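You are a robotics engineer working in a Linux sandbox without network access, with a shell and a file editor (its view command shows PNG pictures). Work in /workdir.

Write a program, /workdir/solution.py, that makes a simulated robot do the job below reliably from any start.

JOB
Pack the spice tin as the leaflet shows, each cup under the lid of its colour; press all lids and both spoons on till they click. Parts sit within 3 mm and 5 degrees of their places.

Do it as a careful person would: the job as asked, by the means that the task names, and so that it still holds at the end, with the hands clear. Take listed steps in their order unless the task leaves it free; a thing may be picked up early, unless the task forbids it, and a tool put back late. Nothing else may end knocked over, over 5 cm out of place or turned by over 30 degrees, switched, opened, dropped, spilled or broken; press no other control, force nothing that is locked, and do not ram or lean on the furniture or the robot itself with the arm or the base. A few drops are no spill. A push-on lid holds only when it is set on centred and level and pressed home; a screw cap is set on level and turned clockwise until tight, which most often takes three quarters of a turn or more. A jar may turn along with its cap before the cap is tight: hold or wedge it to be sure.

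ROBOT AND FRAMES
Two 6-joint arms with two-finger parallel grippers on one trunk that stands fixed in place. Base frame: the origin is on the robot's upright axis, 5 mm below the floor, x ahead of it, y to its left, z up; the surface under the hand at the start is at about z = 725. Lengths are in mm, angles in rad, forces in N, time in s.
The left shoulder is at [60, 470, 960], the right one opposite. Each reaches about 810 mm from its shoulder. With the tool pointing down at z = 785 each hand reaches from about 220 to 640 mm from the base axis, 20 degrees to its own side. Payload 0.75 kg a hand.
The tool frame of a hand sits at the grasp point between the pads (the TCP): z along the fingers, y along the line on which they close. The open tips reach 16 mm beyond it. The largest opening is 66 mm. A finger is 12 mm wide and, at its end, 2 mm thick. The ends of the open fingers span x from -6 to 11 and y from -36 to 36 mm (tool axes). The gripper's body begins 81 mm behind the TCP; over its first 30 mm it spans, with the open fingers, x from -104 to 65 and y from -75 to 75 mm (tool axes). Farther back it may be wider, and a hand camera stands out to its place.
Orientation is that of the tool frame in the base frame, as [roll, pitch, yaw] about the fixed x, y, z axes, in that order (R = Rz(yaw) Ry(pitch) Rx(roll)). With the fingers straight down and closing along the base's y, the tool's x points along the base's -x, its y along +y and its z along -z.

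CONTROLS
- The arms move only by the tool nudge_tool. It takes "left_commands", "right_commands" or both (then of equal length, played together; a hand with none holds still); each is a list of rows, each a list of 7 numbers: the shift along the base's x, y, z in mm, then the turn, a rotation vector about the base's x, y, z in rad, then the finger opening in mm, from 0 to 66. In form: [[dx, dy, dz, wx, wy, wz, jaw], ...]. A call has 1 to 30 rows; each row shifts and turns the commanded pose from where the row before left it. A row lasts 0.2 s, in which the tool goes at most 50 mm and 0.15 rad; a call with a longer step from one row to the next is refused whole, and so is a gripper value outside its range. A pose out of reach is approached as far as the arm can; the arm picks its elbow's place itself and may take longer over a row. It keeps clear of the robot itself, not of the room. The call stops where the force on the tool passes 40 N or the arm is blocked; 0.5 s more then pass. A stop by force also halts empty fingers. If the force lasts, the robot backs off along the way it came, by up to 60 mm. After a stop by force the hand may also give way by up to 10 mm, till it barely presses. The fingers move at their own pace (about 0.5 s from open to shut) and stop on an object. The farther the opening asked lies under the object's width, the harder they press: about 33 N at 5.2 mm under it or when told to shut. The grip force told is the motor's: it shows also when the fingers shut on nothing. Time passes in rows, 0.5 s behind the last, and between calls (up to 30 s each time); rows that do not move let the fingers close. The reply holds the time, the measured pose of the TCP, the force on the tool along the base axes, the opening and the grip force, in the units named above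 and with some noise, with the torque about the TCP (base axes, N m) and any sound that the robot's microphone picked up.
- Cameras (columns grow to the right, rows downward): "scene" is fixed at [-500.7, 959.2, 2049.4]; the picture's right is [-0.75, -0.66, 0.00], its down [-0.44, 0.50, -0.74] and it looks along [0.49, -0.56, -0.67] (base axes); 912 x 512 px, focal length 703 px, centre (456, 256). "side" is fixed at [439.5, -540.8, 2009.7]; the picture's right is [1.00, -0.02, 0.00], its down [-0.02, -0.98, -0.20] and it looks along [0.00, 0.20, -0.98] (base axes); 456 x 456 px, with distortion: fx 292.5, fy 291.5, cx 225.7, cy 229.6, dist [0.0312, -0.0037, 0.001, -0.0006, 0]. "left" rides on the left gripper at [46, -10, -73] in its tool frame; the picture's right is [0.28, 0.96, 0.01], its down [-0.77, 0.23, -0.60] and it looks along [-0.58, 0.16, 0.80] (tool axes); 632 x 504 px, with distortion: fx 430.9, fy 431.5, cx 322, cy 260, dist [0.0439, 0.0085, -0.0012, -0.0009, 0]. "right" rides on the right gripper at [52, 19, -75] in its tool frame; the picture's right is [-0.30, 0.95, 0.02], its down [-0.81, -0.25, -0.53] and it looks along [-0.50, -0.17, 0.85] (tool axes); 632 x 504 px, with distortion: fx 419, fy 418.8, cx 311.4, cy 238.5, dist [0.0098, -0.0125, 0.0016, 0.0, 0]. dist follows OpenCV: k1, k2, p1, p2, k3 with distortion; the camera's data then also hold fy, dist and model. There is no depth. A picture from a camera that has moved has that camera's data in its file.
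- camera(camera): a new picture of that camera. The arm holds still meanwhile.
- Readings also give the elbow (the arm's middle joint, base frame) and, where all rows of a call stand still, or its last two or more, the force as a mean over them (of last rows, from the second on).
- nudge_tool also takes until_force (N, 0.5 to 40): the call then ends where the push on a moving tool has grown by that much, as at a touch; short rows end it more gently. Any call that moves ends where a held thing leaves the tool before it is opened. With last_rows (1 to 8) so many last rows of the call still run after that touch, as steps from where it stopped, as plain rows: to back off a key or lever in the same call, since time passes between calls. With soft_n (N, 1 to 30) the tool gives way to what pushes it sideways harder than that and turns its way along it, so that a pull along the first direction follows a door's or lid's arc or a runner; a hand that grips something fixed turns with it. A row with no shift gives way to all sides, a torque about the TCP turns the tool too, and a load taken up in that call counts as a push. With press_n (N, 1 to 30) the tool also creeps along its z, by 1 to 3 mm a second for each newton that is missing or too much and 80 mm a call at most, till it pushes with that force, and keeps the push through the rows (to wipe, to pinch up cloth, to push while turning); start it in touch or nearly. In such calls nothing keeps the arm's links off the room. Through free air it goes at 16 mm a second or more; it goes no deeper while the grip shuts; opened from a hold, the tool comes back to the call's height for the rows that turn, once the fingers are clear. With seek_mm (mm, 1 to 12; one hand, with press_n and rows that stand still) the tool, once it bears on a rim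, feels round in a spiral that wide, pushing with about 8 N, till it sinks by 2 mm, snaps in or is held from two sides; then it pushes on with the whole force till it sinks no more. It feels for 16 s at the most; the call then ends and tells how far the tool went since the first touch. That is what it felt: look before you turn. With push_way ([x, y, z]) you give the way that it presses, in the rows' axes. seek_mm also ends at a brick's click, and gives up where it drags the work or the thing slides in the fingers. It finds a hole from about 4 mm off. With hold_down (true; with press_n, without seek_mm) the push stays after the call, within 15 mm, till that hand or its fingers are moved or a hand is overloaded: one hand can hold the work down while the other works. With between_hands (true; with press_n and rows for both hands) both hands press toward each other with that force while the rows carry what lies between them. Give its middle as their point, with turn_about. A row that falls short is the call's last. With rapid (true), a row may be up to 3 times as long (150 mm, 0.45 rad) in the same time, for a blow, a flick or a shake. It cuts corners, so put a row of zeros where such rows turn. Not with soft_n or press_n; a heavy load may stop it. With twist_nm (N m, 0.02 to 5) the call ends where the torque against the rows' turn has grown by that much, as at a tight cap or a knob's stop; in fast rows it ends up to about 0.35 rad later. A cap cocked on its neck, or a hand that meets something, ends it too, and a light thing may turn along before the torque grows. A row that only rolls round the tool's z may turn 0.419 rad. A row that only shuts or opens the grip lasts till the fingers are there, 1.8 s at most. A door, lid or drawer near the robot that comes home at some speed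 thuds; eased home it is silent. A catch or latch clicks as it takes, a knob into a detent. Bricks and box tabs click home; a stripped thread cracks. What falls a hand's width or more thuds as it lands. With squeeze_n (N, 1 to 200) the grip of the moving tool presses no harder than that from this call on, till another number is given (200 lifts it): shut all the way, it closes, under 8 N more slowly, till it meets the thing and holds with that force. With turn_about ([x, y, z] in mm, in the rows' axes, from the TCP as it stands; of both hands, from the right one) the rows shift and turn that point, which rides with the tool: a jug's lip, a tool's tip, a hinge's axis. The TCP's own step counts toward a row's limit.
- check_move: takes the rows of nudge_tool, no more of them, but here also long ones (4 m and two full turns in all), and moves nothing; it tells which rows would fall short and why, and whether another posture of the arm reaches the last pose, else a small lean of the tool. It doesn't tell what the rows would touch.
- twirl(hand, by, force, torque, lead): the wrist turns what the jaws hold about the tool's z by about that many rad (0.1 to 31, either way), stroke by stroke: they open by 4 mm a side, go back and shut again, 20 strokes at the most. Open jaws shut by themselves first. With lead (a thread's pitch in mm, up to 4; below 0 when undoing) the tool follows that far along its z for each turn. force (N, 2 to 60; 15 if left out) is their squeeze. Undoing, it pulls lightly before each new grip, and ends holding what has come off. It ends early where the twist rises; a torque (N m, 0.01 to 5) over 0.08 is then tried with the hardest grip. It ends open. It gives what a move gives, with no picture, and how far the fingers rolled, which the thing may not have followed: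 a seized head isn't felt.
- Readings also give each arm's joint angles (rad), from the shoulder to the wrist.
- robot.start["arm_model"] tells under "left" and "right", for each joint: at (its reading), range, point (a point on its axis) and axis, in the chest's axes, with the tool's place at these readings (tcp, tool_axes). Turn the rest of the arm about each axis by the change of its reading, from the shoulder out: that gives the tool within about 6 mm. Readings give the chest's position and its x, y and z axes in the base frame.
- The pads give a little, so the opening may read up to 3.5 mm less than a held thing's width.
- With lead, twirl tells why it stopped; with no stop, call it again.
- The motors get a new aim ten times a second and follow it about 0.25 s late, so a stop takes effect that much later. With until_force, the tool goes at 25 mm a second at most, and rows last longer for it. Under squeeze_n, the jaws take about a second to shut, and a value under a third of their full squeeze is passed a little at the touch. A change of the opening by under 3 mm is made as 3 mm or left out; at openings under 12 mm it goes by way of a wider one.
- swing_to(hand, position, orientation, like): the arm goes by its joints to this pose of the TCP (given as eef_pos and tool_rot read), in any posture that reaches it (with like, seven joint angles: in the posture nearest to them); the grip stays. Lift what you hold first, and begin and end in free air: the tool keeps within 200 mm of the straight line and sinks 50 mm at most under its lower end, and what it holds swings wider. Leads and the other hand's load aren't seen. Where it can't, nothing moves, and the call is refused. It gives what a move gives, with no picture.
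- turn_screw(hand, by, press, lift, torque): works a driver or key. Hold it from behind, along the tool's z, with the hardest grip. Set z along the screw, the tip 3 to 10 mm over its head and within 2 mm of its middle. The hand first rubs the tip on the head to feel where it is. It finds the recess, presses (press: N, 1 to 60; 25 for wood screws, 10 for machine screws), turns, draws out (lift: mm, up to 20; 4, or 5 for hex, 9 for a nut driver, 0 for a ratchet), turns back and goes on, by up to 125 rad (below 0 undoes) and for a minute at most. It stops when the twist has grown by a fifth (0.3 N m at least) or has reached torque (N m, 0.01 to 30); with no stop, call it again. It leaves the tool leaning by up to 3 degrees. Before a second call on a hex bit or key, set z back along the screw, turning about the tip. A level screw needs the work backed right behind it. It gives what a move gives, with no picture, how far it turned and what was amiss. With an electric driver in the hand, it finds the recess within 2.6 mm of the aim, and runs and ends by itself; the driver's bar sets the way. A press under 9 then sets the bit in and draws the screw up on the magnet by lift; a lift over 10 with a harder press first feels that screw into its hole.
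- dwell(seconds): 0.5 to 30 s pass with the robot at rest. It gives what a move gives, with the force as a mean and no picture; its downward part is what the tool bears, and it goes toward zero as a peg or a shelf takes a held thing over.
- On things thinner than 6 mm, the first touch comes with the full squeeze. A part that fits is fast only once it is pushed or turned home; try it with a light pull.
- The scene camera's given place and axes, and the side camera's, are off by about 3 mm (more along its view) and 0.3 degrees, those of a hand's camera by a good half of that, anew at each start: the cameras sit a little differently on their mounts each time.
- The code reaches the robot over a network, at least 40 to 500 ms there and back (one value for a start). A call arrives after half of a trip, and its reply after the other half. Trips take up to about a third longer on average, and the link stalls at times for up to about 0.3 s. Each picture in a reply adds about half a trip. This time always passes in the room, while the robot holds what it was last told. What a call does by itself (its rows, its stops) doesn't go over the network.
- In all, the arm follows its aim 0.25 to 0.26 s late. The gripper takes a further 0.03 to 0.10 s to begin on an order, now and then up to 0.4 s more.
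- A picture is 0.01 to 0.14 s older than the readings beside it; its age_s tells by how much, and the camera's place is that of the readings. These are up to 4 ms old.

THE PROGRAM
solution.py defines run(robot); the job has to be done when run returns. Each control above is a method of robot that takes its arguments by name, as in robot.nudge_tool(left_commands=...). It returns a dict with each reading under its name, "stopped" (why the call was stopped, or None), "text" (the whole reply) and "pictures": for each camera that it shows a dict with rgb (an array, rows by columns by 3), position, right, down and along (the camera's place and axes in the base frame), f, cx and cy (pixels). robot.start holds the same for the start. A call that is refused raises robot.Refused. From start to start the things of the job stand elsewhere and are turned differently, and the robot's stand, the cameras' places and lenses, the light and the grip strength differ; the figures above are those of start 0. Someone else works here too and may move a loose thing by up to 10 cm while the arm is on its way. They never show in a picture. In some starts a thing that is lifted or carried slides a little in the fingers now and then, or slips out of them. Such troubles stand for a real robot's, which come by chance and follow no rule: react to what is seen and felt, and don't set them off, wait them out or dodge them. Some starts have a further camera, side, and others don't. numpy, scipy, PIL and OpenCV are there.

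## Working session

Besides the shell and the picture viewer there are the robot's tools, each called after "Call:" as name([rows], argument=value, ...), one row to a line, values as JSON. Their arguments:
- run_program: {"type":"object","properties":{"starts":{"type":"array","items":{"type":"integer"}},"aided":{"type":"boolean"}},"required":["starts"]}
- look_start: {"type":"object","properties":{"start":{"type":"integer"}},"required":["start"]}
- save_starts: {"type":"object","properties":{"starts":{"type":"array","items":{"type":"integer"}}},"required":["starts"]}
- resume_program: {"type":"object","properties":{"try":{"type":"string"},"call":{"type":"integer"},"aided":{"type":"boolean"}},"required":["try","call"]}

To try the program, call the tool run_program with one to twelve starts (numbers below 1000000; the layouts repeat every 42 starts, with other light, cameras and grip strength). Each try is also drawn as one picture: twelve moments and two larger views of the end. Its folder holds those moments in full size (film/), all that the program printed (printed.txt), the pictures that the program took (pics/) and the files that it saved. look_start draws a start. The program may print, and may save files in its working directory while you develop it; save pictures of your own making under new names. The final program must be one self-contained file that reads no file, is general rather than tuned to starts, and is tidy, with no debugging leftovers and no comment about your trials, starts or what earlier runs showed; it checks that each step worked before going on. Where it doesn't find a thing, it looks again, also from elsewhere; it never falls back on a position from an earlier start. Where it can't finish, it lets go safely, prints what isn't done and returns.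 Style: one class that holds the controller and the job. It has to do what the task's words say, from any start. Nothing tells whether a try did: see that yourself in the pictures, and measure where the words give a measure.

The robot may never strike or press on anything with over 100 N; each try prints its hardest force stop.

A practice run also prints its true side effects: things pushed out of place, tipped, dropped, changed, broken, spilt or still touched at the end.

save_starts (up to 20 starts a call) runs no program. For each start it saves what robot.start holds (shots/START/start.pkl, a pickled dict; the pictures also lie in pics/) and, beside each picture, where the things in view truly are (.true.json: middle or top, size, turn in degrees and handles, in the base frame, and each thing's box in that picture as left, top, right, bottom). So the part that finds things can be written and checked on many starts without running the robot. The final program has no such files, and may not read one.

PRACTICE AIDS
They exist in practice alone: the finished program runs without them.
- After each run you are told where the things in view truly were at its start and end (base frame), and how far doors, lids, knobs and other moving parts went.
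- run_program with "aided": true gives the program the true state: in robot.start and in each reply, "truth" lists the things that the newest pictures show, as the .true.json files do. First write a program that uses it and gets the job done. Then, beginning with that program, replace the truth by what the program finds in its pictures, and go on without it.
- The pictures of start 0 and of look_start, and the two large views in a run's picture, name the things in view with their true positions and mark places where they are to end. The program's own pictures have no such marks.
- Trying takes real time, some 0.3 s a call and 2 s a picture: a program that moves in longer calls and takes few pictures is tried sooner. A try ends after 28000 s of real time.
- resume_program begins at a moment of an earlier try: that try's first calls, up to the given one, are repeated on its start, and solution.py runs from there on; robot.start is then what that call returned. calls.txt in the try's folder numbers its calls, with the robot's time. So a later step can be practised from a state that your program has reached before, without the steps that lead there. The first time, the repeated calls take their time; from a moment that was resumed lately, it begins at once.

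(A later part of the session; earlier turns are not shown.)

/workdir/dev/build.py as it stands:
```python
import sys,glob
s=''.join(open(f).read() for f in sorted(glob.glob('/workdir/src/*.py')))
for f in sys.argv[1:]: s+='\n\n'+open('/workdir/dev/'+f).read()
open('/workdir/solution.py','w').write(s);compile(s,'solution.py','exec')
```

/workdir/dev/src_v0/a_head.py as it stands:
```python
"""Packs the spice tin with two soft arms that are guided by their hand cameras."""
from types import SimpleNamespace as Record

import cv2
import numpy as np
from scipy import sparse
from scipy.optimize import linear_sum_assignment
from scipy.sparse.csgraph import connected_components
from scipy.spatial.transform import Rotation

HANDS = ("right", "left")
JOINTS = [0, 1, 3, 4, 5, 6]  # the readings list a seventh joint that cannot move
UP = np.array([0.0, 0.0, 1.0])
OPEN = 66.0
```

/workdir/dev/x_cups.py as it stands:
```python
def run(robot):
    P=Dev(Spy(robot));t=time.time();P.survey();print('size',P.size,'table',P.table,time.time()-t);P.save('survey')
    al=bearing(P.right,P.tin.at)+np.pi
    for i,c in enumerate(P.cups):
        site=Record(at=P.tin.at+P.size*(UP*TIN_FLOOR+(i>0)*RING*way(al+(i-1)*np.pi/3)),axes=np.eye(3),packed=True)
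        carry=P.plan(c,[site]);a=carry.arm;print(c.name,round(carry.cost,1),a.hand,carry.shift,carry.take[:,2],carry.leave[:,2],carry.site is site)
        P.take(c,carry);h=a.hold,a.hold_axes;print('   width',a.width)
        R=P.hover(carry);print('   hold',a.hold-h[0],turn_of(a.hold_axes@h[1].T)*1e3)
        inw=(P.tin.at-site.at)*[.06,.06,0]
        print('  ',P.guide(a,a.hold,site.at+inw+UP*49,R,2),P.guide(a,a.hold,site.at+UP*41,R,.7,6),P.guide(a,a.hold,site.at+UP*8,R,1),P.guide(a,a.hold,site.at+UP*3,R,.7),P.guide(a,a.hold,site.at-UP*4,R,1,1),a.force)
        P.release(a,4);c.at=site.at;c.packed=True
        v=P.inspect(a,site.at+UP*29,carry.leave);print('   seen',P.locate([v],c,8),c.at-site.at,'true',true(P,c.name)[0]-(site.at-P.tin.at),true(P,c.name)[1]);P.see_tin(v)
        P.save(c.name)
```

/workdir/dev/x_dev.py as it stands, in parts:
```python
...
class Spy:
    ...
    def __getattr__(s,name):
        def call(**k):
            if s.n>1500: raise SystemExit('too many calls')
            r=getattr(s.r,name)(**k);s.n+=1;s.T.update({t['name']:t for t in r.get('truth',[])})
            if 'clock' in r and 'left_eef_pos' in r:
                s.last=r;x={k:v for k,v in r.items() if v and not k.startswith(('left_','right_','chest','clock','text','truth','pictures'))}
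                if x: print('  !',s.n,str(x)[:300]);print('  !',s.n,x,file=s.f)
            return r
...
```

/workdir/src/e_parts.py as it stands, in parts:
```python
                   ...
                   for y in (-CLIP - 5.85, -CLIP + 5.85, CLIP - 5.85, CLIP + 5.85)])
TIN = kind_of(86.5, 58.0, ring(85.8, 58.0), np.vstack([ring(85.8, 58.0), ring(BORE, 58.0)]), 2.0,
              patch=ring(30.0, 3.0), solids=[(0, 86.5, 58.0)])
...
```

```bash
cd /workdir && sed -i 's/ring(85.8, 58.0)/ring(85.8, 57.2)/g; s/ring(BORE, 58.0)/ring(BORE, 57.2)/' src/e_parts.py && python dev/build.py x_dev.py x_cups.py
```

```text
(no output)
```

Call:
run_program(starts=[35], aided=true)

```text
start 35: the program ran to its end; ended at 446 s after 242 calls; force stops 0; side effects: none; picture: runs/016_start35/film.png
truly, at the start (base frame, mm): round spice tin middle [346.0, -61.0, 754.0], turned 167.0 degrees; salt cup middle [428.0, -335.0, 748.0], turned 54.0 degrees; turmeric cup middle [303.0, -365.0, 748.0], turned 18.0 degrees; mustard cup middle [374.0, -386.0, 748.0], turned 109.0 degrees; chilli cup middle [429.0, -222.0, 748.0], turned 92.0 degrees; cardamom cup middle [366.0, -318.0, 748.0], turned 86.0 degrees; masala cup middle [360.0, -224.0, 748.0], turned 10.0 degrees; cumin cup middle [293.0, -292.0, 748.0], turned 163.0 degrees; white cup lid middle [315.0, 426.0, 739.0], turned -94.0 degrees; yellow cup lid middle [417.0, 298.0, 739.0], turned 69.0 degrees; black cup lid middle [387.0, 419.0, 739.0], turned 107.0 degrees; red cup lid middle [299.0, 361.0, 739.0], turned 74.0 degrees; green cup lid middle [429.0, 362.0, 739.0], turned 80.0 degrees; orange cup lid middle [359.0, 348.0, 739.0], turned -54.0 degrees; brown cup lid middle [339.0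, 288.0, 739.0], turned 155.0 degrees; glass tin lid middle [388.0, 162.0, 747.0], turned -13.0 degrees
truly, at the end (base frame, mm): round spice tin middle [346.0, -59.0, 754.0], turned 165.0 degrees; salt cup middle [347.0, -57.0, 748.0], turned 94.0 degrees; turmeric cup middle [317.0, -103.0, 748.0], turned 58.0 degrees; mustard cup middle [369.0, -107.0, 748.0], turned -142.0 degrees; chilli cup middle [401.0, -64.0, 748.0], turned 72.0 degrees; cardamom cup middle [379.0, -15.0, 748.0], turned 95.0 degrees; masala cup middle [328.0, -6.0, 748.0], turned 125.0 degrees; cumin cup middle [293.0, -55.0, 748.0], turned -66.0 degrees; white cup lid middle [315.0, 426.0, 739.0], turned -94.0 degrees; yellow cup lid middle [417.0, 298.0, 739.0], turned 69.0 degrees; black cup lid middle [387.0, 419.0, 739.0], turned 107.0 degrees; red cup lid middle [299.0, 361.0, 739.0], turned 74.0 degrees; green cup lid middle [429.0, 362.0, 739.0], turned 80.0 degrees; orange cup lid middle [359.0, 348.0, 739.0], turned -54.0 degrees; brown cup lid middle [339.0, 288.0, 739.0], turned 155.0 degrees; glass tin lid middle [388.0, 162.0, 747.0], turned -13.0 degrees
t the tool's z of": [3.142, -2.967]}
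  ! 213 {"right joints allow a turn about the tool's z of": [3.142, -2.967]}
  ! 214 {"right joints allow a turn about the tool's z of": [3.142, -2.967]}
  ! 215 {"right joints allow a turn about the tool's z of": [3.142, -2.967]}
  ! 216 {"right joints allow a turn about the tool's z of": [3.142, -2.967]}
  ! 217 {"right joints allow a turn about the tool's z of": [3.142, -2.967]}
  ! 218 {"right joints allow a turn about the tool's z of": [3.142, -2.967]}
  ! 219 {"right joints allow a turn about the tool's z of": [3.142, -2.967]}
  ! 220 {"right joints allow a turn about the tool's z of": [3.142, -2.967]}
  ! 221 {"right joints allow a turn about the tool's z of": [3.142, -2.967]}
   width 51.0
  ! 222 {"right joints allow a turn about the tool's z of": [4.887, -1.047]}
   tin [ 1.9  1.6 -0. ] 0.9 0.24
   hold [-1.3  0.1 -0.2] [ 1.5  4.2 -0.1]
  ! 224 {"right joints allow a turn about the tool's z of": [4.887, -1.047]}
  ! 225 {"right joints allow a turn about the tool's z of": [4.887, -1.047]}
  ! 226 {"right joints allow a turn about the tool's z of": [4.887, -1.047]}
  ! 227 {"right joints allow a turn about the tool's z of": [4.887, -1.047]}
  ! 228 {"right joints allow a turn about the tool's z of": [4.887, -1.047]}
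  ! 229 {"right joints allow a turn about the tool's z of": [4.887, -1.047]}
  ! 230 {"right joints allow a turn about the tool's z of": [4.887, -1.047]}
  ! 231 {"right joints allow a turn about the tool's z of": [4.887, -1.047]}
  ! 232 {"right joints allow a turn about the tool's z of": [4.887, -1.047]}
  ! 233 {"right joints allow a turn about the tool's z of": [4.887, -1.047]}
  ! 234 {"right joints allow a turn about the tool's z of": [4.887, -1.047]}
  ! 235 {"right joints allow a turn about the tool's z of": [4.887, -1.047]}
  ! 236 {"right joints allow a turn about the tool's z of": [4.887, -1.047]}
  ! 237 {"right joints allow a turn about the tool's z of": [4.887, -1.047]}
  ! 238 {"right joints allow a turn about the tool's z of": [4.887, -1.047]}
   [-1.5  0.4  0.3] [-0.8  2.4 -2.9] [-0.9 -0.6 -2.8] [ 0.5 -0.4 -1.4] [1.2 0.9 5.4] [ 2.8  2.  11.8]
  ! 239 {"right joints allow a turn about the tool's z of": [4.887, -1.047]}
  ! 240 {"right joints allow a turn about the tool's z of": [4.887, -1.047]}
  ! 241 {"right joints allow a turn about the tool's z of": [5.061, -1.047]}
   seen True [0.1 0.4 1. ] true [ 1.2 -0.6  1.1] 0
   tin [-0.6  1.6  0.2] 0.95 0.43
== saved 242 brown cup t 445.6
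```

```bash
cd /workdir; sed -i "s/k.startswith(('left_','right_','chest'/k.startswith(('left_','right_','left joints','right joints','chest'/" dev/x_dev.py; grep -v 'joints allow' runs/016_start35/printed.txt; grep -v 'joints allow' runs/016_start35/trace.txt | sed -n '36,84p' | cut -c1-190
```

```text
size 0.9779851981064562 table 725.0739987175381 208.11606812477112
== saved 66 survey t 151.0
white cup 0.0 right 0.0 [ 0.  0. -1.] [ 0.  0. -1.] True
   width 51.0
   tin [-0.4 -0.8  0.1] 0.97 0.41
   hold [-0.  0. -0.] [ 5.   1.2 -0. ]
   [ 0.5  1.3 -0.4] [0.  0.2 0.4] [ 0.1  0.7 -0.5] [ 0.2  0.3 -1.5] [1.8 2.5 5. ] [-1.2 -4.3 11.8]
   seen True [1.3 2.5 1. ] true [2.  3.  1.1] 0
   tin [-0.2 -0.5  0.1] 0.83 0.54
== saved 87 white cup t 211.9
yellow cup 0.1 right 0.0 [-0.1 -0.  -1. ] [-0.  -0.1 -1. ] True
   width 51.0
   tin [ 0.4 -0.1  0.2] 0.74 0.68
   hold [-0.1  0.2 -0.1] [-1.9  3.3 -0.1]
   [-0.3  1.2 -0.4] [ 0.2  0.6 -0.6] [-0.6 -0.1 -2.5] [ 0.5 -0.  -0.1] [0.4 1.6 5.3] [ 2.3  0.8 12.4]
   seen True [0.7 1.4 1. ] true [1.1 2.6 1.1] 0
   tin [-0.6 -1.2  0.1] 0.72 0.73
== saved 110 yellow cup t 245.3
black cup 2.5 right -2.0 [-0.3 -0.1 -1. ] [ 0.2 -0.2 -1. ] True
   width 51.0
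   tin [-1.5 -1.1  0.1] 0.8 0.63
   hold [ 0.1  0.2 -0.3] [-2.5  1.9 -0.8]
   [ 1.7  0.8 -0.5] [-0.  -0.4 -1.2] [ 0.1 -0.9 -1. ] [-0.3  0.   0.1] [0.9 1.5 5.2] [-10.6 -13.3  10.4]
   seen True [1.  1.5 0.8] true [0.9 2.2 1.1] 0
   tin [-1.4 -1.4  0.1] 0.83 0.72
== saved 132 black cup t 279.8
red cup 3.1 right 0.0 [ 0.2  0.1 -1. ] [ 0.2  0.  -1. ] True
   width 51.0
   tin [-1.  -1.7  0.1] 1.0 0.25
   hold [-0.1  0.1 -0.2] [ 1.7 -3.7 -0.4]
   [-0.9  0.4 -0.2] [ 0.2  0.5 -1. ] [-0.3 -0.5 -2.2] [-0.5 -0.4 -1.3] [1.8 2.8 5.3] [-14.3 -16.4  10.6]
   seen True [2.3 2.4 0.9] true [1.8 2.6 1.1] 0
   tin [ 0.6 -1.5  0.2] 0.97 0.44
== saved 161 red cup t 321.1
green cup 3.8 right 0.0 [ 0.1  0.2 -1. ] [ 0.1  0.2 -1. ] True
   width 51.0
   tin [ 0.3 -1.4  0.1] 1.0 0.26
   hold [ 1.   0.2 -0.1] [-1.1 -0.6  0.3]
   [-1.5 -0.4 -3.5] [-0.5 -0.4 -1.4] [-0.5  0.8 -1.9] [ 0.6 -0.   0.4] [0.6 0.4 5.2] [-1.9 -4.1  9.5]
   seen True [0.7 0.8 0.9] true [-1.1 -0.6  1.1] 0
   tin [1.8 0.2 0.2] 0.85 0.45
== saved 185 green cup t 358.1
orange cup 2.9 right 0.0 [ 0.3  0.1 -1. ] [-0.2  0.2 -1. ] True
   width 51.0
   tin [2.  0.2 0. ] 0.89 0.24
   hold [-0.6  0.4 -0.5] [-6.6 -1.4  2. ]
   [-0.3  0.1 -2.7] [ 0.5  0.4 -2.2] [-0.8  0.6 -0.3] [-0.3 -0.  -0.2] [0.3 0.6 5.5] [-10.  -11.2  12.5]
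   seen True [0.  0.7 1. ] true [-0.9 -0.2  1.1] 0
   tin [1.6 1.2 0.2] 0.89 0.43
== saved 210 orange cup t 398.1
brown cup 17.5 right 2.0 [ 0.  0. -1.] [-0.1  0.  -1. ] True
   width 51.0
   tin [ 1.9  1.6 -0. ] 0.9 0.24
   hold [-1.3  0.1 -0.2] [ 1.5  4.2 -0.1]
   [-1.5  0.4  0.3] [-0.8  2.4 -2.9] [-0.9 -0.6 -2.8] [ 0.5 -0.4 -1.4] [1.2 0.9 5.4] [ 2.8  2.  11.8]
   seen True [0.1 0.4 1. ] true [ 1.2 -0.6  1.1] 0
   tin [-0.6  1.6  0.2] 0.95 0.43
== saved 242 brown cup t 445.6
69 186.1 r goal [ 434.1 -330.5  793.9] miss [ 0.9 -0.2  0.2] [ 3.1 -5.2 -1.8] F [3.3 2.  5.3] w 61.9 spare [-0.4  3.7 -6.2 -1.6  9.7  3.1]
70 187.5 r goal [ 434.  -330.5  785.9] miss [ 0.2 -0.1  0.2] [ 0.9  0.2 -0.6] F [3.5 0.4 5.3] w 61.9 spare [ 0.5  3.5 -5.2 -2.9  8.1  4.3]
71 189.3 r goal [ 434.  -330.5  774. ] miss [-0.   0.1 -0.9] [ 1.4  2.4 -1.4] F [ 1.4 -0.6  5.1] w 61.9 spare [ 1.4  0.2 -3.7 -6.1  6.8  6.2]
73 193.0 r goal [ 434.  -330.6  823.1] miss [-2.   0.2 -3.3] [-3.9  5.5  0.1] F [ -2.3  -1.1 -10.4] w 51.0 spare [-1.8 -5.7 -8.2 -3.1  7.7  1.5]
74 196.2 r goal [347.7 -56.  845.7] miss [-0.   0.   0.1] [ 2.8 -4.6  0.4] F [1.3 1.  5.2] w 51.0 spare [-1.1  2.5 -6.4 -0.7  8.5 -0.5]
76 198.3 r goal [347.6 -56.2 820.9] miss [ 0.4  1.2 -0.4] [ 3.  -1.6  3.5] F [1.7 2.1 5.3] w 51.0 spare [-1.6 -0.1 -2.9 -1.2  9.5  2.8]
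77 199.7 r goal [347.5 -56.3 812.9] miss [0.1 0.2 0.4] [-0.1  0.3  1.5] F [3.5 3.3 4.5] w 51.0 spare [-1.7 -0.4 -0.8 -1.4  6.8  4.3]
78 201.5 r goal [347.5 -56.3 779.9] miss [ 0.1  0.7 -0.5] [ 1.  -0.1 -0.3] F [1.5 1.3 4.9] w 51.0 spare [-2.2 -2.6  1.7 -2.   5.7  3.8]
79 202.7 r goal [347.5 -56.4 774.9] miss [ 0.3 -0.7  0.1] [-0.1 -0.4 -2.3] F [1.9 4.4 4.3] w 51.0 spare [-1.  -0.9 -1.  -1.6  6.7  2.4]
80 203.9 r goal [347.5 -56.4 774.5] miss [-0.2 -1.3 -1.2] [-3.7  1.7  1.5] F [-2.1 -4.6  7. ] w 51.0 spare [-0.1 -1.9 -3.9 -0.7  6.5  4.3]
81 204.9 r goal [347.6 -56.2 772.9] miss [ 0.2 -0.8  0.3] [-4.   1.3 -0.8] F [-11.8 -17.1   4.4] w 51.0 spare [ 0.6 -2.1 -2.2  0.7  1.   3.5]
82 205.9 r goal [347.6 -56.  772.9] miss [0.2 0.3 0.5] [-0.6 -1.  -0.4] F [-11.1 -16.    4.1] w 51.0 spare [ 0.1 -2.1  0.1  2.  -1.1  1.9]
83 207.1 r goal [347.6 -56.  767.9] miss [1.5 2.1 5. ] [ 8.7 -6.5  0.8] F [-1.2 -4.3 11.8] w 50.7 spare [-0.   6.5  3.2  2.6 -1.7  2.2]
85 210.1 r goal [347.4 -55.2 801.8] miss [-1.7 -1.5 -2.2] [ 1.   2.7 -4.7] F [ 0.8  1.6 -8.6] w 56.8 spare [-1.2 -2.3 -9.5 -0.6  9.2 -1.5]
86 211.9 r goal [343.7 -63.  842. ] miss [0.  1.9 2.5] [ 9.4 -7.2  0.9] F [2.9 3.1 6.4] w 65.8 spare [-3.5  5.1 -7.6  0.  10.9 -3.1]
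88 215.1 r goal [ 306.9 -363.3  843.3] miss [-0.9  3.3  0.5] [ 4.8 -8.9  1.9] F [2.1 1.7 6.6] w 65.8 spare [-11.8   6.1  -5.2  -1.9  11.   -9.9]
90 217.1 r goal [ 311.  -361.9  794.2] miss [ 2.1 -0.9 -1.4] [ 4.2 -1.7  4.1] F [3.9 1.2 6.8] w 62.7 spare [-3.5 -3.2 -1.9 -6.2 12.2  5.8]
91 218.5 r goal [ 311.  -361.9  786.2] miss [-0.4  0.6  0.6] [-2.1 -5.1  0.1] F [ 3.9 -0.2  7.6] w 62.7 spare [-8.7  0.9 -4.9  0.2 14.  -4.8]
92 220.4 r goal [ 310.9 -361.9  774.3] miss [-0.1 -0.5  0.1] [-2.3  5.1 -0.1] F [ 2.1 -0.6  5.8] w 62.7 spare [-7.3 -0.6 -1.8  0.6  4.4 -3.9]
94 224.4 r goal [ 311.1 -362.5  824.3] miss [ 0.  -1.1 -2.3] [-5.3  3.7 -4.7] F [ 2.1  2.5 -9.2] w 51.0 spare [-4.4 -9.1 -2.2  4.3  6.7 -9.5]
95 227.6 r goal [317.2 -99.8 846.4] miss [-0.7  0.5 -0.5] [3.3 3.6 5.1] F [-2.3 -2.3  4. ] w 51.0 spare [-0.4 -0.9 -1.2 -1.9  3.   2.1]
97 229.6 r goal [319.4 -97.5 821.5] miss [-0.3  1.2 -0.4] [-0.1  0.6  2.2] F [0.5 2.5 4.5] w 51.0 spare [-2.2 -4.1  3.2 -2.3  0.9  2.7]
98 231.0 r goal [ 317.5 -100.1  813.5] miss [0.7 0.4 0.2] [ 3.6 -2.9 -1.2] F [2.7 3.9 4.6] w 51.0 spare [-1.5 -3.1  2.1 -2.   5.4  2. ]
99 232.0 r goal [ 317.4 -100.3  813.2] miss [ 1.   0.3 -0. ] [ 0.3 -1.6  1.5] F [ 7.4  8.9 -4.8] w 51.0 spare [-0.6 -4.7  5.2 -0.5  5.1  3.5]
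100 233.0 r goal [ 317.3 -100.3  812.7] miss [0.2 0.7 0.2] [-0.5  0.4 -0.1] F [10.3 13.3 -5.4] w 51.0 spare [-1.  -6.4  9.3 -0.5  1.9  3. ]
101 234.8 r goal [ 317.3 -100.3  780.5] miss [-1.4 -1.6 -1.2] [ 1.3  0.3 -1.9] F [0.8 0.8 4.7] w 51.0 spare [-1.2 -1.7 -3.2 -1.8 10.9  1.8]
102 235.8 r goal [ 317.4 -100.3  778.8] miss [-1.2 -1.2 -1.7] [-8.2  5.8  0.5] F [-11.8 -12.7   2.6] w 51.0 spare [-1.8 -6.2 -2.  -2.   4.1  1.7]
103 236.8 r goal [ 317.6 -100.   778.5] miss [-0.6 -0.1 -0.5] [-0.6  0.4 -0.2] F [-11.5 -13.1   2.1] w 51.0 spare [-2.7 -6.5 -3.2 -2.1  4.9  0.7]
104 237.8 r goal [317.6 -99.9 775.5] miss [2.4 1.7 2. ] [10.2 -6.7  0.3] F [-1.8 -2.   4.9] w 51.0 spare [-0.4 -2.8 -0.9 -2.3 11.3  3.4]
105 239.0 r goal [ 317.3 -100.4  775.5] miss [ 0.6  0.2 -0.1] [-5.4  3.1  2.1] F [11.6 13.  -7.2] w 51.0 spare [ 0.1 -7.7  8.  -1.4  0.6  5.5]
106 240.4 r goal [ 317.5 -100.2  768.5] miss [0.1 1.3 5.4] [ 7.  -6.7 -1.8] F [ 2.3  0.8 12.4] w 51.0 spare [-1.9  6.4  4.4  0.2  0.2  0.6]
108 243.7 r goal [317.2 -99.9 803.5] miss [-1.5 -2.3 -4.3] [-7.8  4.8 -4.1] F [-0.5 -2.7 -8.5] w 56.0 spare [-1.3 -9.7 -3.7  0.9  9.  -3.3]
109 245.3 r goal [ 315.2 -103.2  842.2] miss [0.5 1.1 3.7] [ 8.3 -7.3  5.8] F [2.1 2.2 6.3] w 66.1 spare [-2.4  4.5 -3.9  2.6  6.3  0.6]
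111 248.7 r goal [ 395.6 -377.8  840.6] miss [ 0.1  1.3 -0.4] [ 4.3 -2.7 -0.3] F [3.7 2.4 6.1] w 66.1 spare [-1.5  1.5 -1.9 -3.3  6.4  1. ]
113 250.7 r goal [ 384.  -381.9  792. ] miss [ 0.9  0.1 -0.2] [-2.3 -0.4  3. ] F [3.5 1.5 5.5] w 61.9 spare [-2.6 -1.5  2.7 -0.1  1.8  0.5]
114 252.1 r goal [ 384.  -381.8  784. ] miss [ 0.  -0.2 -0.2] [ 0.9 -0.  -0.3] F [4.5 0.9 5.3] w 61.9 spare [-1.6 -1.6  2.2 -0.8  2.6  1.8]
115 253.7 r goal [ 384.  -381.9  772.1] miss [ 0.1 -0.1 -0.2] [1.3 0.8 2. ] F [2.9 0.8 6.5] w 61.9 spare [-0.7 -2.3  2.7 -1.5  2.3  5.3]
117 257.3 r goal [ 384.2 -381.9  821.8] miss [-4.2 -0.7 -5.2] [-2.  14.9 -9. ] F [ -2.3  -0.4 -10.8] w 51.0 spare [ -1.  -11.9  -7.   -3.4   6.3  -1.9]
118 263.0 r goal [ 365.6 -103.3  844.7] miss [-0.5  1.2 -0.7] [6.5 5.5 7.4] F [ 0.3 -0.2  4. ] w 51.0 spare [ 0.7 -1.5 -1.7 -7.7  6.6 10.1]
120 265.1 r goal [ 364.5 -100.5  819.7] miss [ 1.5  0.9 -0.5] [-1.3 -5.1 -6.4] F [2.9 3.1 4.6] w 51.0 spare [ 0.5 -7.3  7.  -3.2  2.1  1. ]
121 266.4 r goal [ 365.7 -103.4  811.7] miss [-1.6  0.9  0.4] [-1.   1.3  6.7] F [1.8 5.2 6.2] w 51.0 spare [-3.3 -6.2  5.7 -3.6  1.   4.6]
122 267.4 r goal [ 365.7 -103.3  811.5] miss [-0.6 -0.2 -0.7] [-1.9  1.4 -2.9] F [-4.2 -5.9  3.3] w 51.0 spare [-3.9 -7.8  6.1 -4.4 -1.1  1.9]
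123 268.4 r goal [ 365.8 -103.3  810.4] miss [-0.1 -0.4  0.2] [-0.3 -1.9  0.9] F [ -9.2 -11.6   2.8] w 51.0 spare [-4.4 -5.9  2.9 -2.1  0.8  0.5]
124 270.3 r goal [ 365.7 -103.2  778.7] miss [0.7 0.9 0.6] [ 2.6  3.5 -0.1] F [1.2 3.2 4.5] w 51.0 spare [-2.6 -5.9  8.9 -7.4 -2.5  6.3]
125 271.3 r goal [ 365.9 -103.4  778.7] miss [-0.2 -1.8 -2.8] [-1.6  2.   2.3] F [ 9.  12.7 -7.8] w 51.0 spare [-0.8 -7.8  1.  -6.4  5.4  7.8]
126 272.3 r goal [ 365.9 -103.3  776.7] miss [-0.  -0.9  1. ] [-0.6 -2.3 -1.3] F [-10.8 -16.1   2.3] w 51.0 spare [-0.6 -3.6 -3.7 -3.8  5.8  4.9]
127 273.6 r goal [ 365.8 -103.3  773.7] miss [-0.3  0.1  0.1] [-2.7  1.2 -1. ] F [ -7.8 -12.1   4.5] w 51.0 spare [-1.4 -5.  -0.4 -4.4  0.8  4.6]
128 275.0 r goal [ 365.9 -103.1  766.7] miss [0.7 1.3 5.2] [ 4.7 -4.6  1.3] F [-10.6 -13.3  10.4] w 51.0 spare [-2.   5.6  0.5 -3.7 -3.7  6.1]
130 278.2 r goal [ 366.9 -102.2  802.4] miss [-1.3 -2.  -4.6] [-7.1  5.2  0.7] F [-1.  -1.9 -8.7] w 56.0 spare [ -1.7 -10.   -4.7  -0.1   6.4   1.4]
```

```bash
cd /workdir && wc -l src/*.py dev/*.py && cat src/a_head.py src/b_geom.py
```

```text
   30 src/a_head.py
  220 src/b_geom.py
  104 src/c_calib.py
  153 src/d_vision.py
   47 src/e_parts.py
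  114 src/g_control.py
  121 src/h_see.py
  106 src/i_plan.py
   64 src/j_skills.py
   16 dev/a_fric.py
   64 dev/ba0.py
    4 dev/build.py
   21 dev/fing.py
   14 dev/fing2.py
   20 dev/fing3.py
   48 dev/fit0.py
   16 dev/kp.py
   67 dev/lib0.py
   31 dev/mock.py
   48 dev/off.py
   22 dev/plot.py
   16 dev/t1.py
   43 dev/t2.py
   26 dev/t3.py
   30 dev/t4.py
   11 dev/t5.py
   40 dev/tomo.py
   20 dev/top.py
   17 dev/x_chk.py
   13 dev/x_cups.py
   51 dev/x_dev.py
   21 dev/x_fric.py
   30 dev/x_surv.py
 1648 total
"""Packs the spice tin with two soft arms that are guided by their hand cameras."""
from itertools import product

import cv2
import numpy as np
from scipy import sparse
from scipy.optimize import linear_sum_assignment
from scipy.sparse.csgraph import connected_components
from scipy.spatial import ConvexHull, cKDTree
from scipy.spatial.transform import Rotation

HANDS = ("right", "left")
JOINTS = [0, 1, 3, 4, 5, 6]  # the readings list a seventh joint that cannot move
UP = np.array([0.0, 0.0, 1.0])
OPEN = 66.0
REACH = 593.0  # of the wrist from the shoulder
HIGH = 1085.0  # a tool at this height clears everything on the table
STAND = (182.0, 815.0, 28.0)  # the robot's own plate: its front edge, middle height and half thickness
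DETOUR = 4.0  # what setting a part down on its way costs, in the planner's measure of awkwardness
TIP = np.array([3.0, 0.0, 16.5])  # the point between the fingertips, in tool axes
# Sections of a finger: z, its edges in x, and its faces in y from half the opening.
FINGER = np.array([[16.5, -2.0, 8.0, 0.15, 2.3], [-38.5, -21.5, 19.3, 5.5, 25.5],
                   [-49.0, -25.5, 30.0, 6.5, 27.5], [-61.0, -29.0, 30.0, 7.0, 28.0]])


class Record:
    """A bundle of named values."""

    def __init__(self, **values):
        self.__dict__.update(values)


# ---------------------------------------------------------------- geometry

def turn(vector):
    """Rotation matrix of a rotation vector."""
    return cv2.Rodrigues(np.asarray(vector, float))[0]


def turn_of(matrix):
    """Rotation vector of a rotation matrix."""
    return Rotation.from_matrix(matrix).as_rotvec()


def norm(a):
    return np.linalg.norm(a, axis=-1)


def wrap(angle):
    return (angle + np.pi) % (2 * np.pi) - np.pi


def way(angle):
    """Level unit vectors for headings."""
    return np.stack([np.cos(angle), np.sin(angle), np.zeros(np.shape(angle))], -1)


def heading_of(vector):
    return np.arctan2(vector[..., 1], vector[..., 0])


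def tool_axes(heading, lean):
    """Fingers down with their tips swung by lean toward heading; they close level, across it."""
    return turn(UP * heading) @ turn([0, -lean, 0]) @ np.diag([-1.0, 1.0, -1.0])


def forward(arm, q):
    """Tool place, tool axes and Jacobian at the joint angles q."""
    R, t = np.eye(3), np.zeros(3)
    axes, points = np.empty((6, 3)), np.empty((6, 3))
    for i, (axis, point, angle) in enumerate(zip(arm.hinges, arm.points, q - arm.q0)):
        axes[i], points[i] = R @ axis, R @ point + t
        R = R @ turn(axis * angle)
        t = points[i] - R @ point
    p = R @ arm.p0 + t
    return p, R @ arm.R0, np.vstack([np.cross(axes, p - points).T, axes.T])


def inverse(arm, p, R, seed, any_heading=False):
    """Joint angles near the seed that come closest to the tool pose."""
    q, weight = seed.copy(), np.array([1, 1, 1, 300, 300, 0.0 if any_heading else 150.0])
    for _ in range(80):
        at, axes, J = forward(arm, q)
        rest = R @ axes.T
        miss = np.r_[p - at, rest[2, 1], -rest[2, 0], np.arctan2(rest[1, 0] - rest[0, 1], rest[0, 0] + rest[1, 1])]
        J = J * weight[:, None]
        step = np.linalg.solve(J.T @ J + 30 * np.eye(6), J.T @ (miss * weight) + 5 * (seed - q))
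        q = np.clip(q + step / max(1, np.abs(step).max() / 0.25), *arm.limits)
        if norm(step) < 1e-4:
            break
    return q


def posture(arm, p, R):
    """Rough joint angles for a tool pose, with the elbow up and the forearm unrolled."""
    wrist = p - arm.tool_length * R[:, 2] - arm.shoulder
    heading, rise = heading_of(wrist), np.arcsin(wrist[2] / norm(wrist))
    bend = np.arccos(min(norm(wrist) / arm.span, 0.99))
    dip = np.arctan2(-R[2, 2], R[:, 2] @ way(heading))
    return np.array([arm.side * heading, np.pi / 2 - bend - rise - arm.straight, arm.straight + 2 * bend, 0,
                     dip - bend + rise, arm.side * wrap(heading + np.pi / 2 - heading_of(R[:, 1]))])


def bearing(arm, place):
    return heading_of(place - arm.shoulder)


def stretch(arm, p, R):
    """How far the wrist lies from the shoulder at a tool pose."""
    return norm(p - arm.tool_length * R[..., 2] - arm.shoulder)


def in_reach(arm, p, R):
    """A tool place, drawn toward the shoulder as far as the arm needs."""
    for _ in range(200):
        if stretch(arm, p, R) > REACH:
            p = p - 2 * way(bearing(arm, p))
    return p


def gaze(arm, spot, height, swing, lean):
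    """A tool pose at a given height whose camera has the spot in sight, beside the fingers."""
    axes = tool_axes(bearing(arm, spot) + swing * arm.side, lean)
    ray, eye = axes @ arm.eye_axes @ [0, -0.2, 1], axes @ arm.eye
    place = spot + ray * (height + eye[2] - spot[2]) / ray[2] - eye
    place[0] = max(place[0], 260)
    return in_reach(arm, place, axes), axes


def lead(arm, q, sense):
    """How far each joint's aim lies ahead of the joint while it moves in the given sense."""
    lever = np.abs(forward(arm, q)[2][2]) / 500
    friction = np.array([0.0015, 0.004 + 0.015 * lever[1], 0.004, 0.001, 0.003, 0.0015])
    return sense * friction - lever * [0, 0.024, 0.011, 0, 0, 0]


def arm_of(start, hand):
    """The record of one arm: its model, its calibration and what it was last told."""
    model, chest = start["arm_model"][hand], np.array(start["chest position"])
    axes = np.array(model["axis"])[JOINTS]
    arm = Record(hand=hand, q0=np.array(model["at"])[JOINTS], hinges=axes / norm(axes)[:, None],
                 points=np.array(model["point"])[JOINTS] + chest, p0=np.array(model["tcp"]) + chest,
                 R0=turn(turn_of(np.array(model["tool_axes"]).T)),
                 limits=np.array(model["range"])[JOINTS].T + [[0.1], [-0.1]])
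    arm.shoulder, elbow, wrist = arm.points[[1, 2, 4]]
    arm.side = -np.sign(arm.shoulder[1])  # the left arm mirrors the right one
    upper, fore = elbow - arm.shoulder, wrist - elbow
    arm.straight = arm.q0[2] - np.arccos(upper @ fore / norm(upper) / norm(fore))
    arm.limits[0, 2] = arm.straight + 0.25
    arm.span, arm.tool_length = norm(upper) + norm(fore), norm(arm.p0 - wrist)
    place, lens = camera_pose(start["pictures"][hand])
    arm.eye, arm.eye_axes = arm.R0.T @ (place - arm.p0), arm.R0.T @ lens
    arm.errors = np.zeros(12)  # joint zeros, then the camera's shift and turn on its bracket
    arm.q, arm.aim, arm.sense = arm.q0.copy(), arm.q0.copy(), np.zeros(6)
    arm.jaw, arm.width, arm.load, arm.parked = OPEN, OPEN, None, False
    return arm


def joints_of(arm, reply):
    """The joint readings, sharpened by the finer reading of the tool's place."""
    q = np.array(reply[arm.hand + "_joint angles"])[JOINTS]
    p, R, J = forward(arm, q)
    read = Rotation.from_euler("xyz", reply[arm.hand + "_tool_rot"]).as_matrix()
    weight = np.repeat([1 / 0.1, 1 / 0.0006], 3)
    miss, J = np.r_[reply[arm.hand + "_eef_pos"] - p, turn_of(read @ R.T)] * weight, J * weight[:, None]
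    return q + np.linalg.solve(J.T @ J + np.eye(6) / 0.0006 ** 2, J.T @ miss)


# ---------------------------------------------------------------- cameras

def camera_pose(picture):
    axes = np.c_[picture["right"], picture["down"], picture["along"]]
    return np.array(picture["position"], float), turn(turn_of(axes))


def view_of(picture, arm):
    """A hand's picture, freed of distortion, with the joint angles at which it was taken."""
    f, rgb = picture["f"], np.ascontiguousarray(picture["rgb"])
    K = np.array([[f, 0, picture["cx"]], [0, picture.get("fy", f), picture["cy"]], [0, 0, 1]], float)
    maps = cv2.initUndistortRectifyMap(K, np.array(picture.get("dist", np.zeros(5)), float), None, K,
                                       rgb.shape[1::-1], cv2.CV_32FC1)
    inside = np.pad(np.ones(np.subtract(rgb.shape[:2], 6), np.uint8), 3)
    view = Record(rgb=cv2.remap(rgb, *maps, cv2.INTER_CUBIC, borderMode=cv2.BORDER_REPLICATE).astype(np.float32),
                  clear=cv2.remap(inside, *maps, cv2.INTER_NEAREST) & inside,
                  K=K, arm=arm, slop=np.zeros(6), q=arm.q.copy(), width=arm.width)
    place, lens = camera_pose(picture)
    p, R, J = forward(arm, view.q)
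    axes = lens @ arm.eye_axes.T
    weight = np.repeat([1 / 0.1, 1 / 0.0004], 3)
    miss, J = np.r_[place - axes @ arm.eye - p, turn_of(axes @ R.T)] * weight, J * weight[:, None]
    view.q += np.linalg.solve(J.T @ J + np.eye(6) / 0.001 ** 2, J.T @ miss)
    pose_view(view)
    return view


def pose_view(view):
    """Puts the tool and the camera of a view where the calibration says that they were."""
    arm = view.arm
    p, axes, view.J = forward(arm, view.q + arm.errors[:6])
    view.p, view.axes = p + view.slop[:3], turn(view.slop[3:]) @ axes
    eye, lens = bracket(arm)
    view.C, view.R = view.p + view.axes @ eye, view.axes @ lens


def bracket(arm):
    """The calibrated place and axes of a hand's camera in its tool frame."""
    twist = turn(arm.errors[9:])
    return twist @ arm.eye + arm.errors[6:9], twist @ arm.eye_axes


def project(view, points):
    local = (points - view.C) @ view.R @ view.K.T
    return np.clip(local[..., :2] / np.maximum(local[..., 2:], 1.0), -20000, 20000)


def hide(view, corners, margin):
    """Marks what a convex body covers in a view as not to be looked at."""
    hull = cv2.convexHull(project(view, corners).round().astype(np.int32))
    cv2.fillConvexPoly(view.clear, hull, 0)
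    cv2.polylines(view.clear, [hull], True, 0, 2 * margin + 1)


def finger_corners(opening):
    """Corners by finger, section and corner, in tool axes."""
    return np.array([[[(x, side * (y + opening / 2), cut[0]) for x in cut[1:3] for y in cut[3:]]
                      for cut in FINGER] for side in (-1, 1)])


def hand_points(opening):
    """Points on the fingers and on the gripper's body, in tool axes."""
    corners = finger_corners(opening)
    corners = np.concatenate([corners, corners[:, :, 1::2].mean(2, keepdims=True)], 2)
    shares = np.linspace(0, 1, 14)[:, None, None, None] ** 1.3
    fingers = corners[:, 0] + shares * (corners[:, 1] - corners[:, 0])
    body = [(x, y * half, z) for x, half, z in ((70, 38, -55), (38, 80, -65), (0, 80, -65), (-38, 80, -65), (-108, 40, -70))
            for y in (-1, -0.5, 0, 0.5, 1)]
    return np.vstack([fingers.reshape(-1, 3), corners[:, 2:].reshape(-1, 3), body])


def hide_fingers(view, margin):
    for finger in finger_corners(view.width) @ view.axes.T + view.p:
        for i in range(len(finger) - 1):
            hide(view, np.vstack(finger[i:i + 2]), margin)


def sample(view, pixels):
    """Colours at a grid of pixels, and which of them are in sight."""
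    pixels = pixels.astype(np.float32)
    return (cv2.remap(view.rgb, pixels, None, cv2.INTER_LINEAR, borderMode=cv2.BORDER_REPLICATE),
            cv2.remap(view.clear, pixels, None, cv2.INTER_NEAREST) > 0)
```

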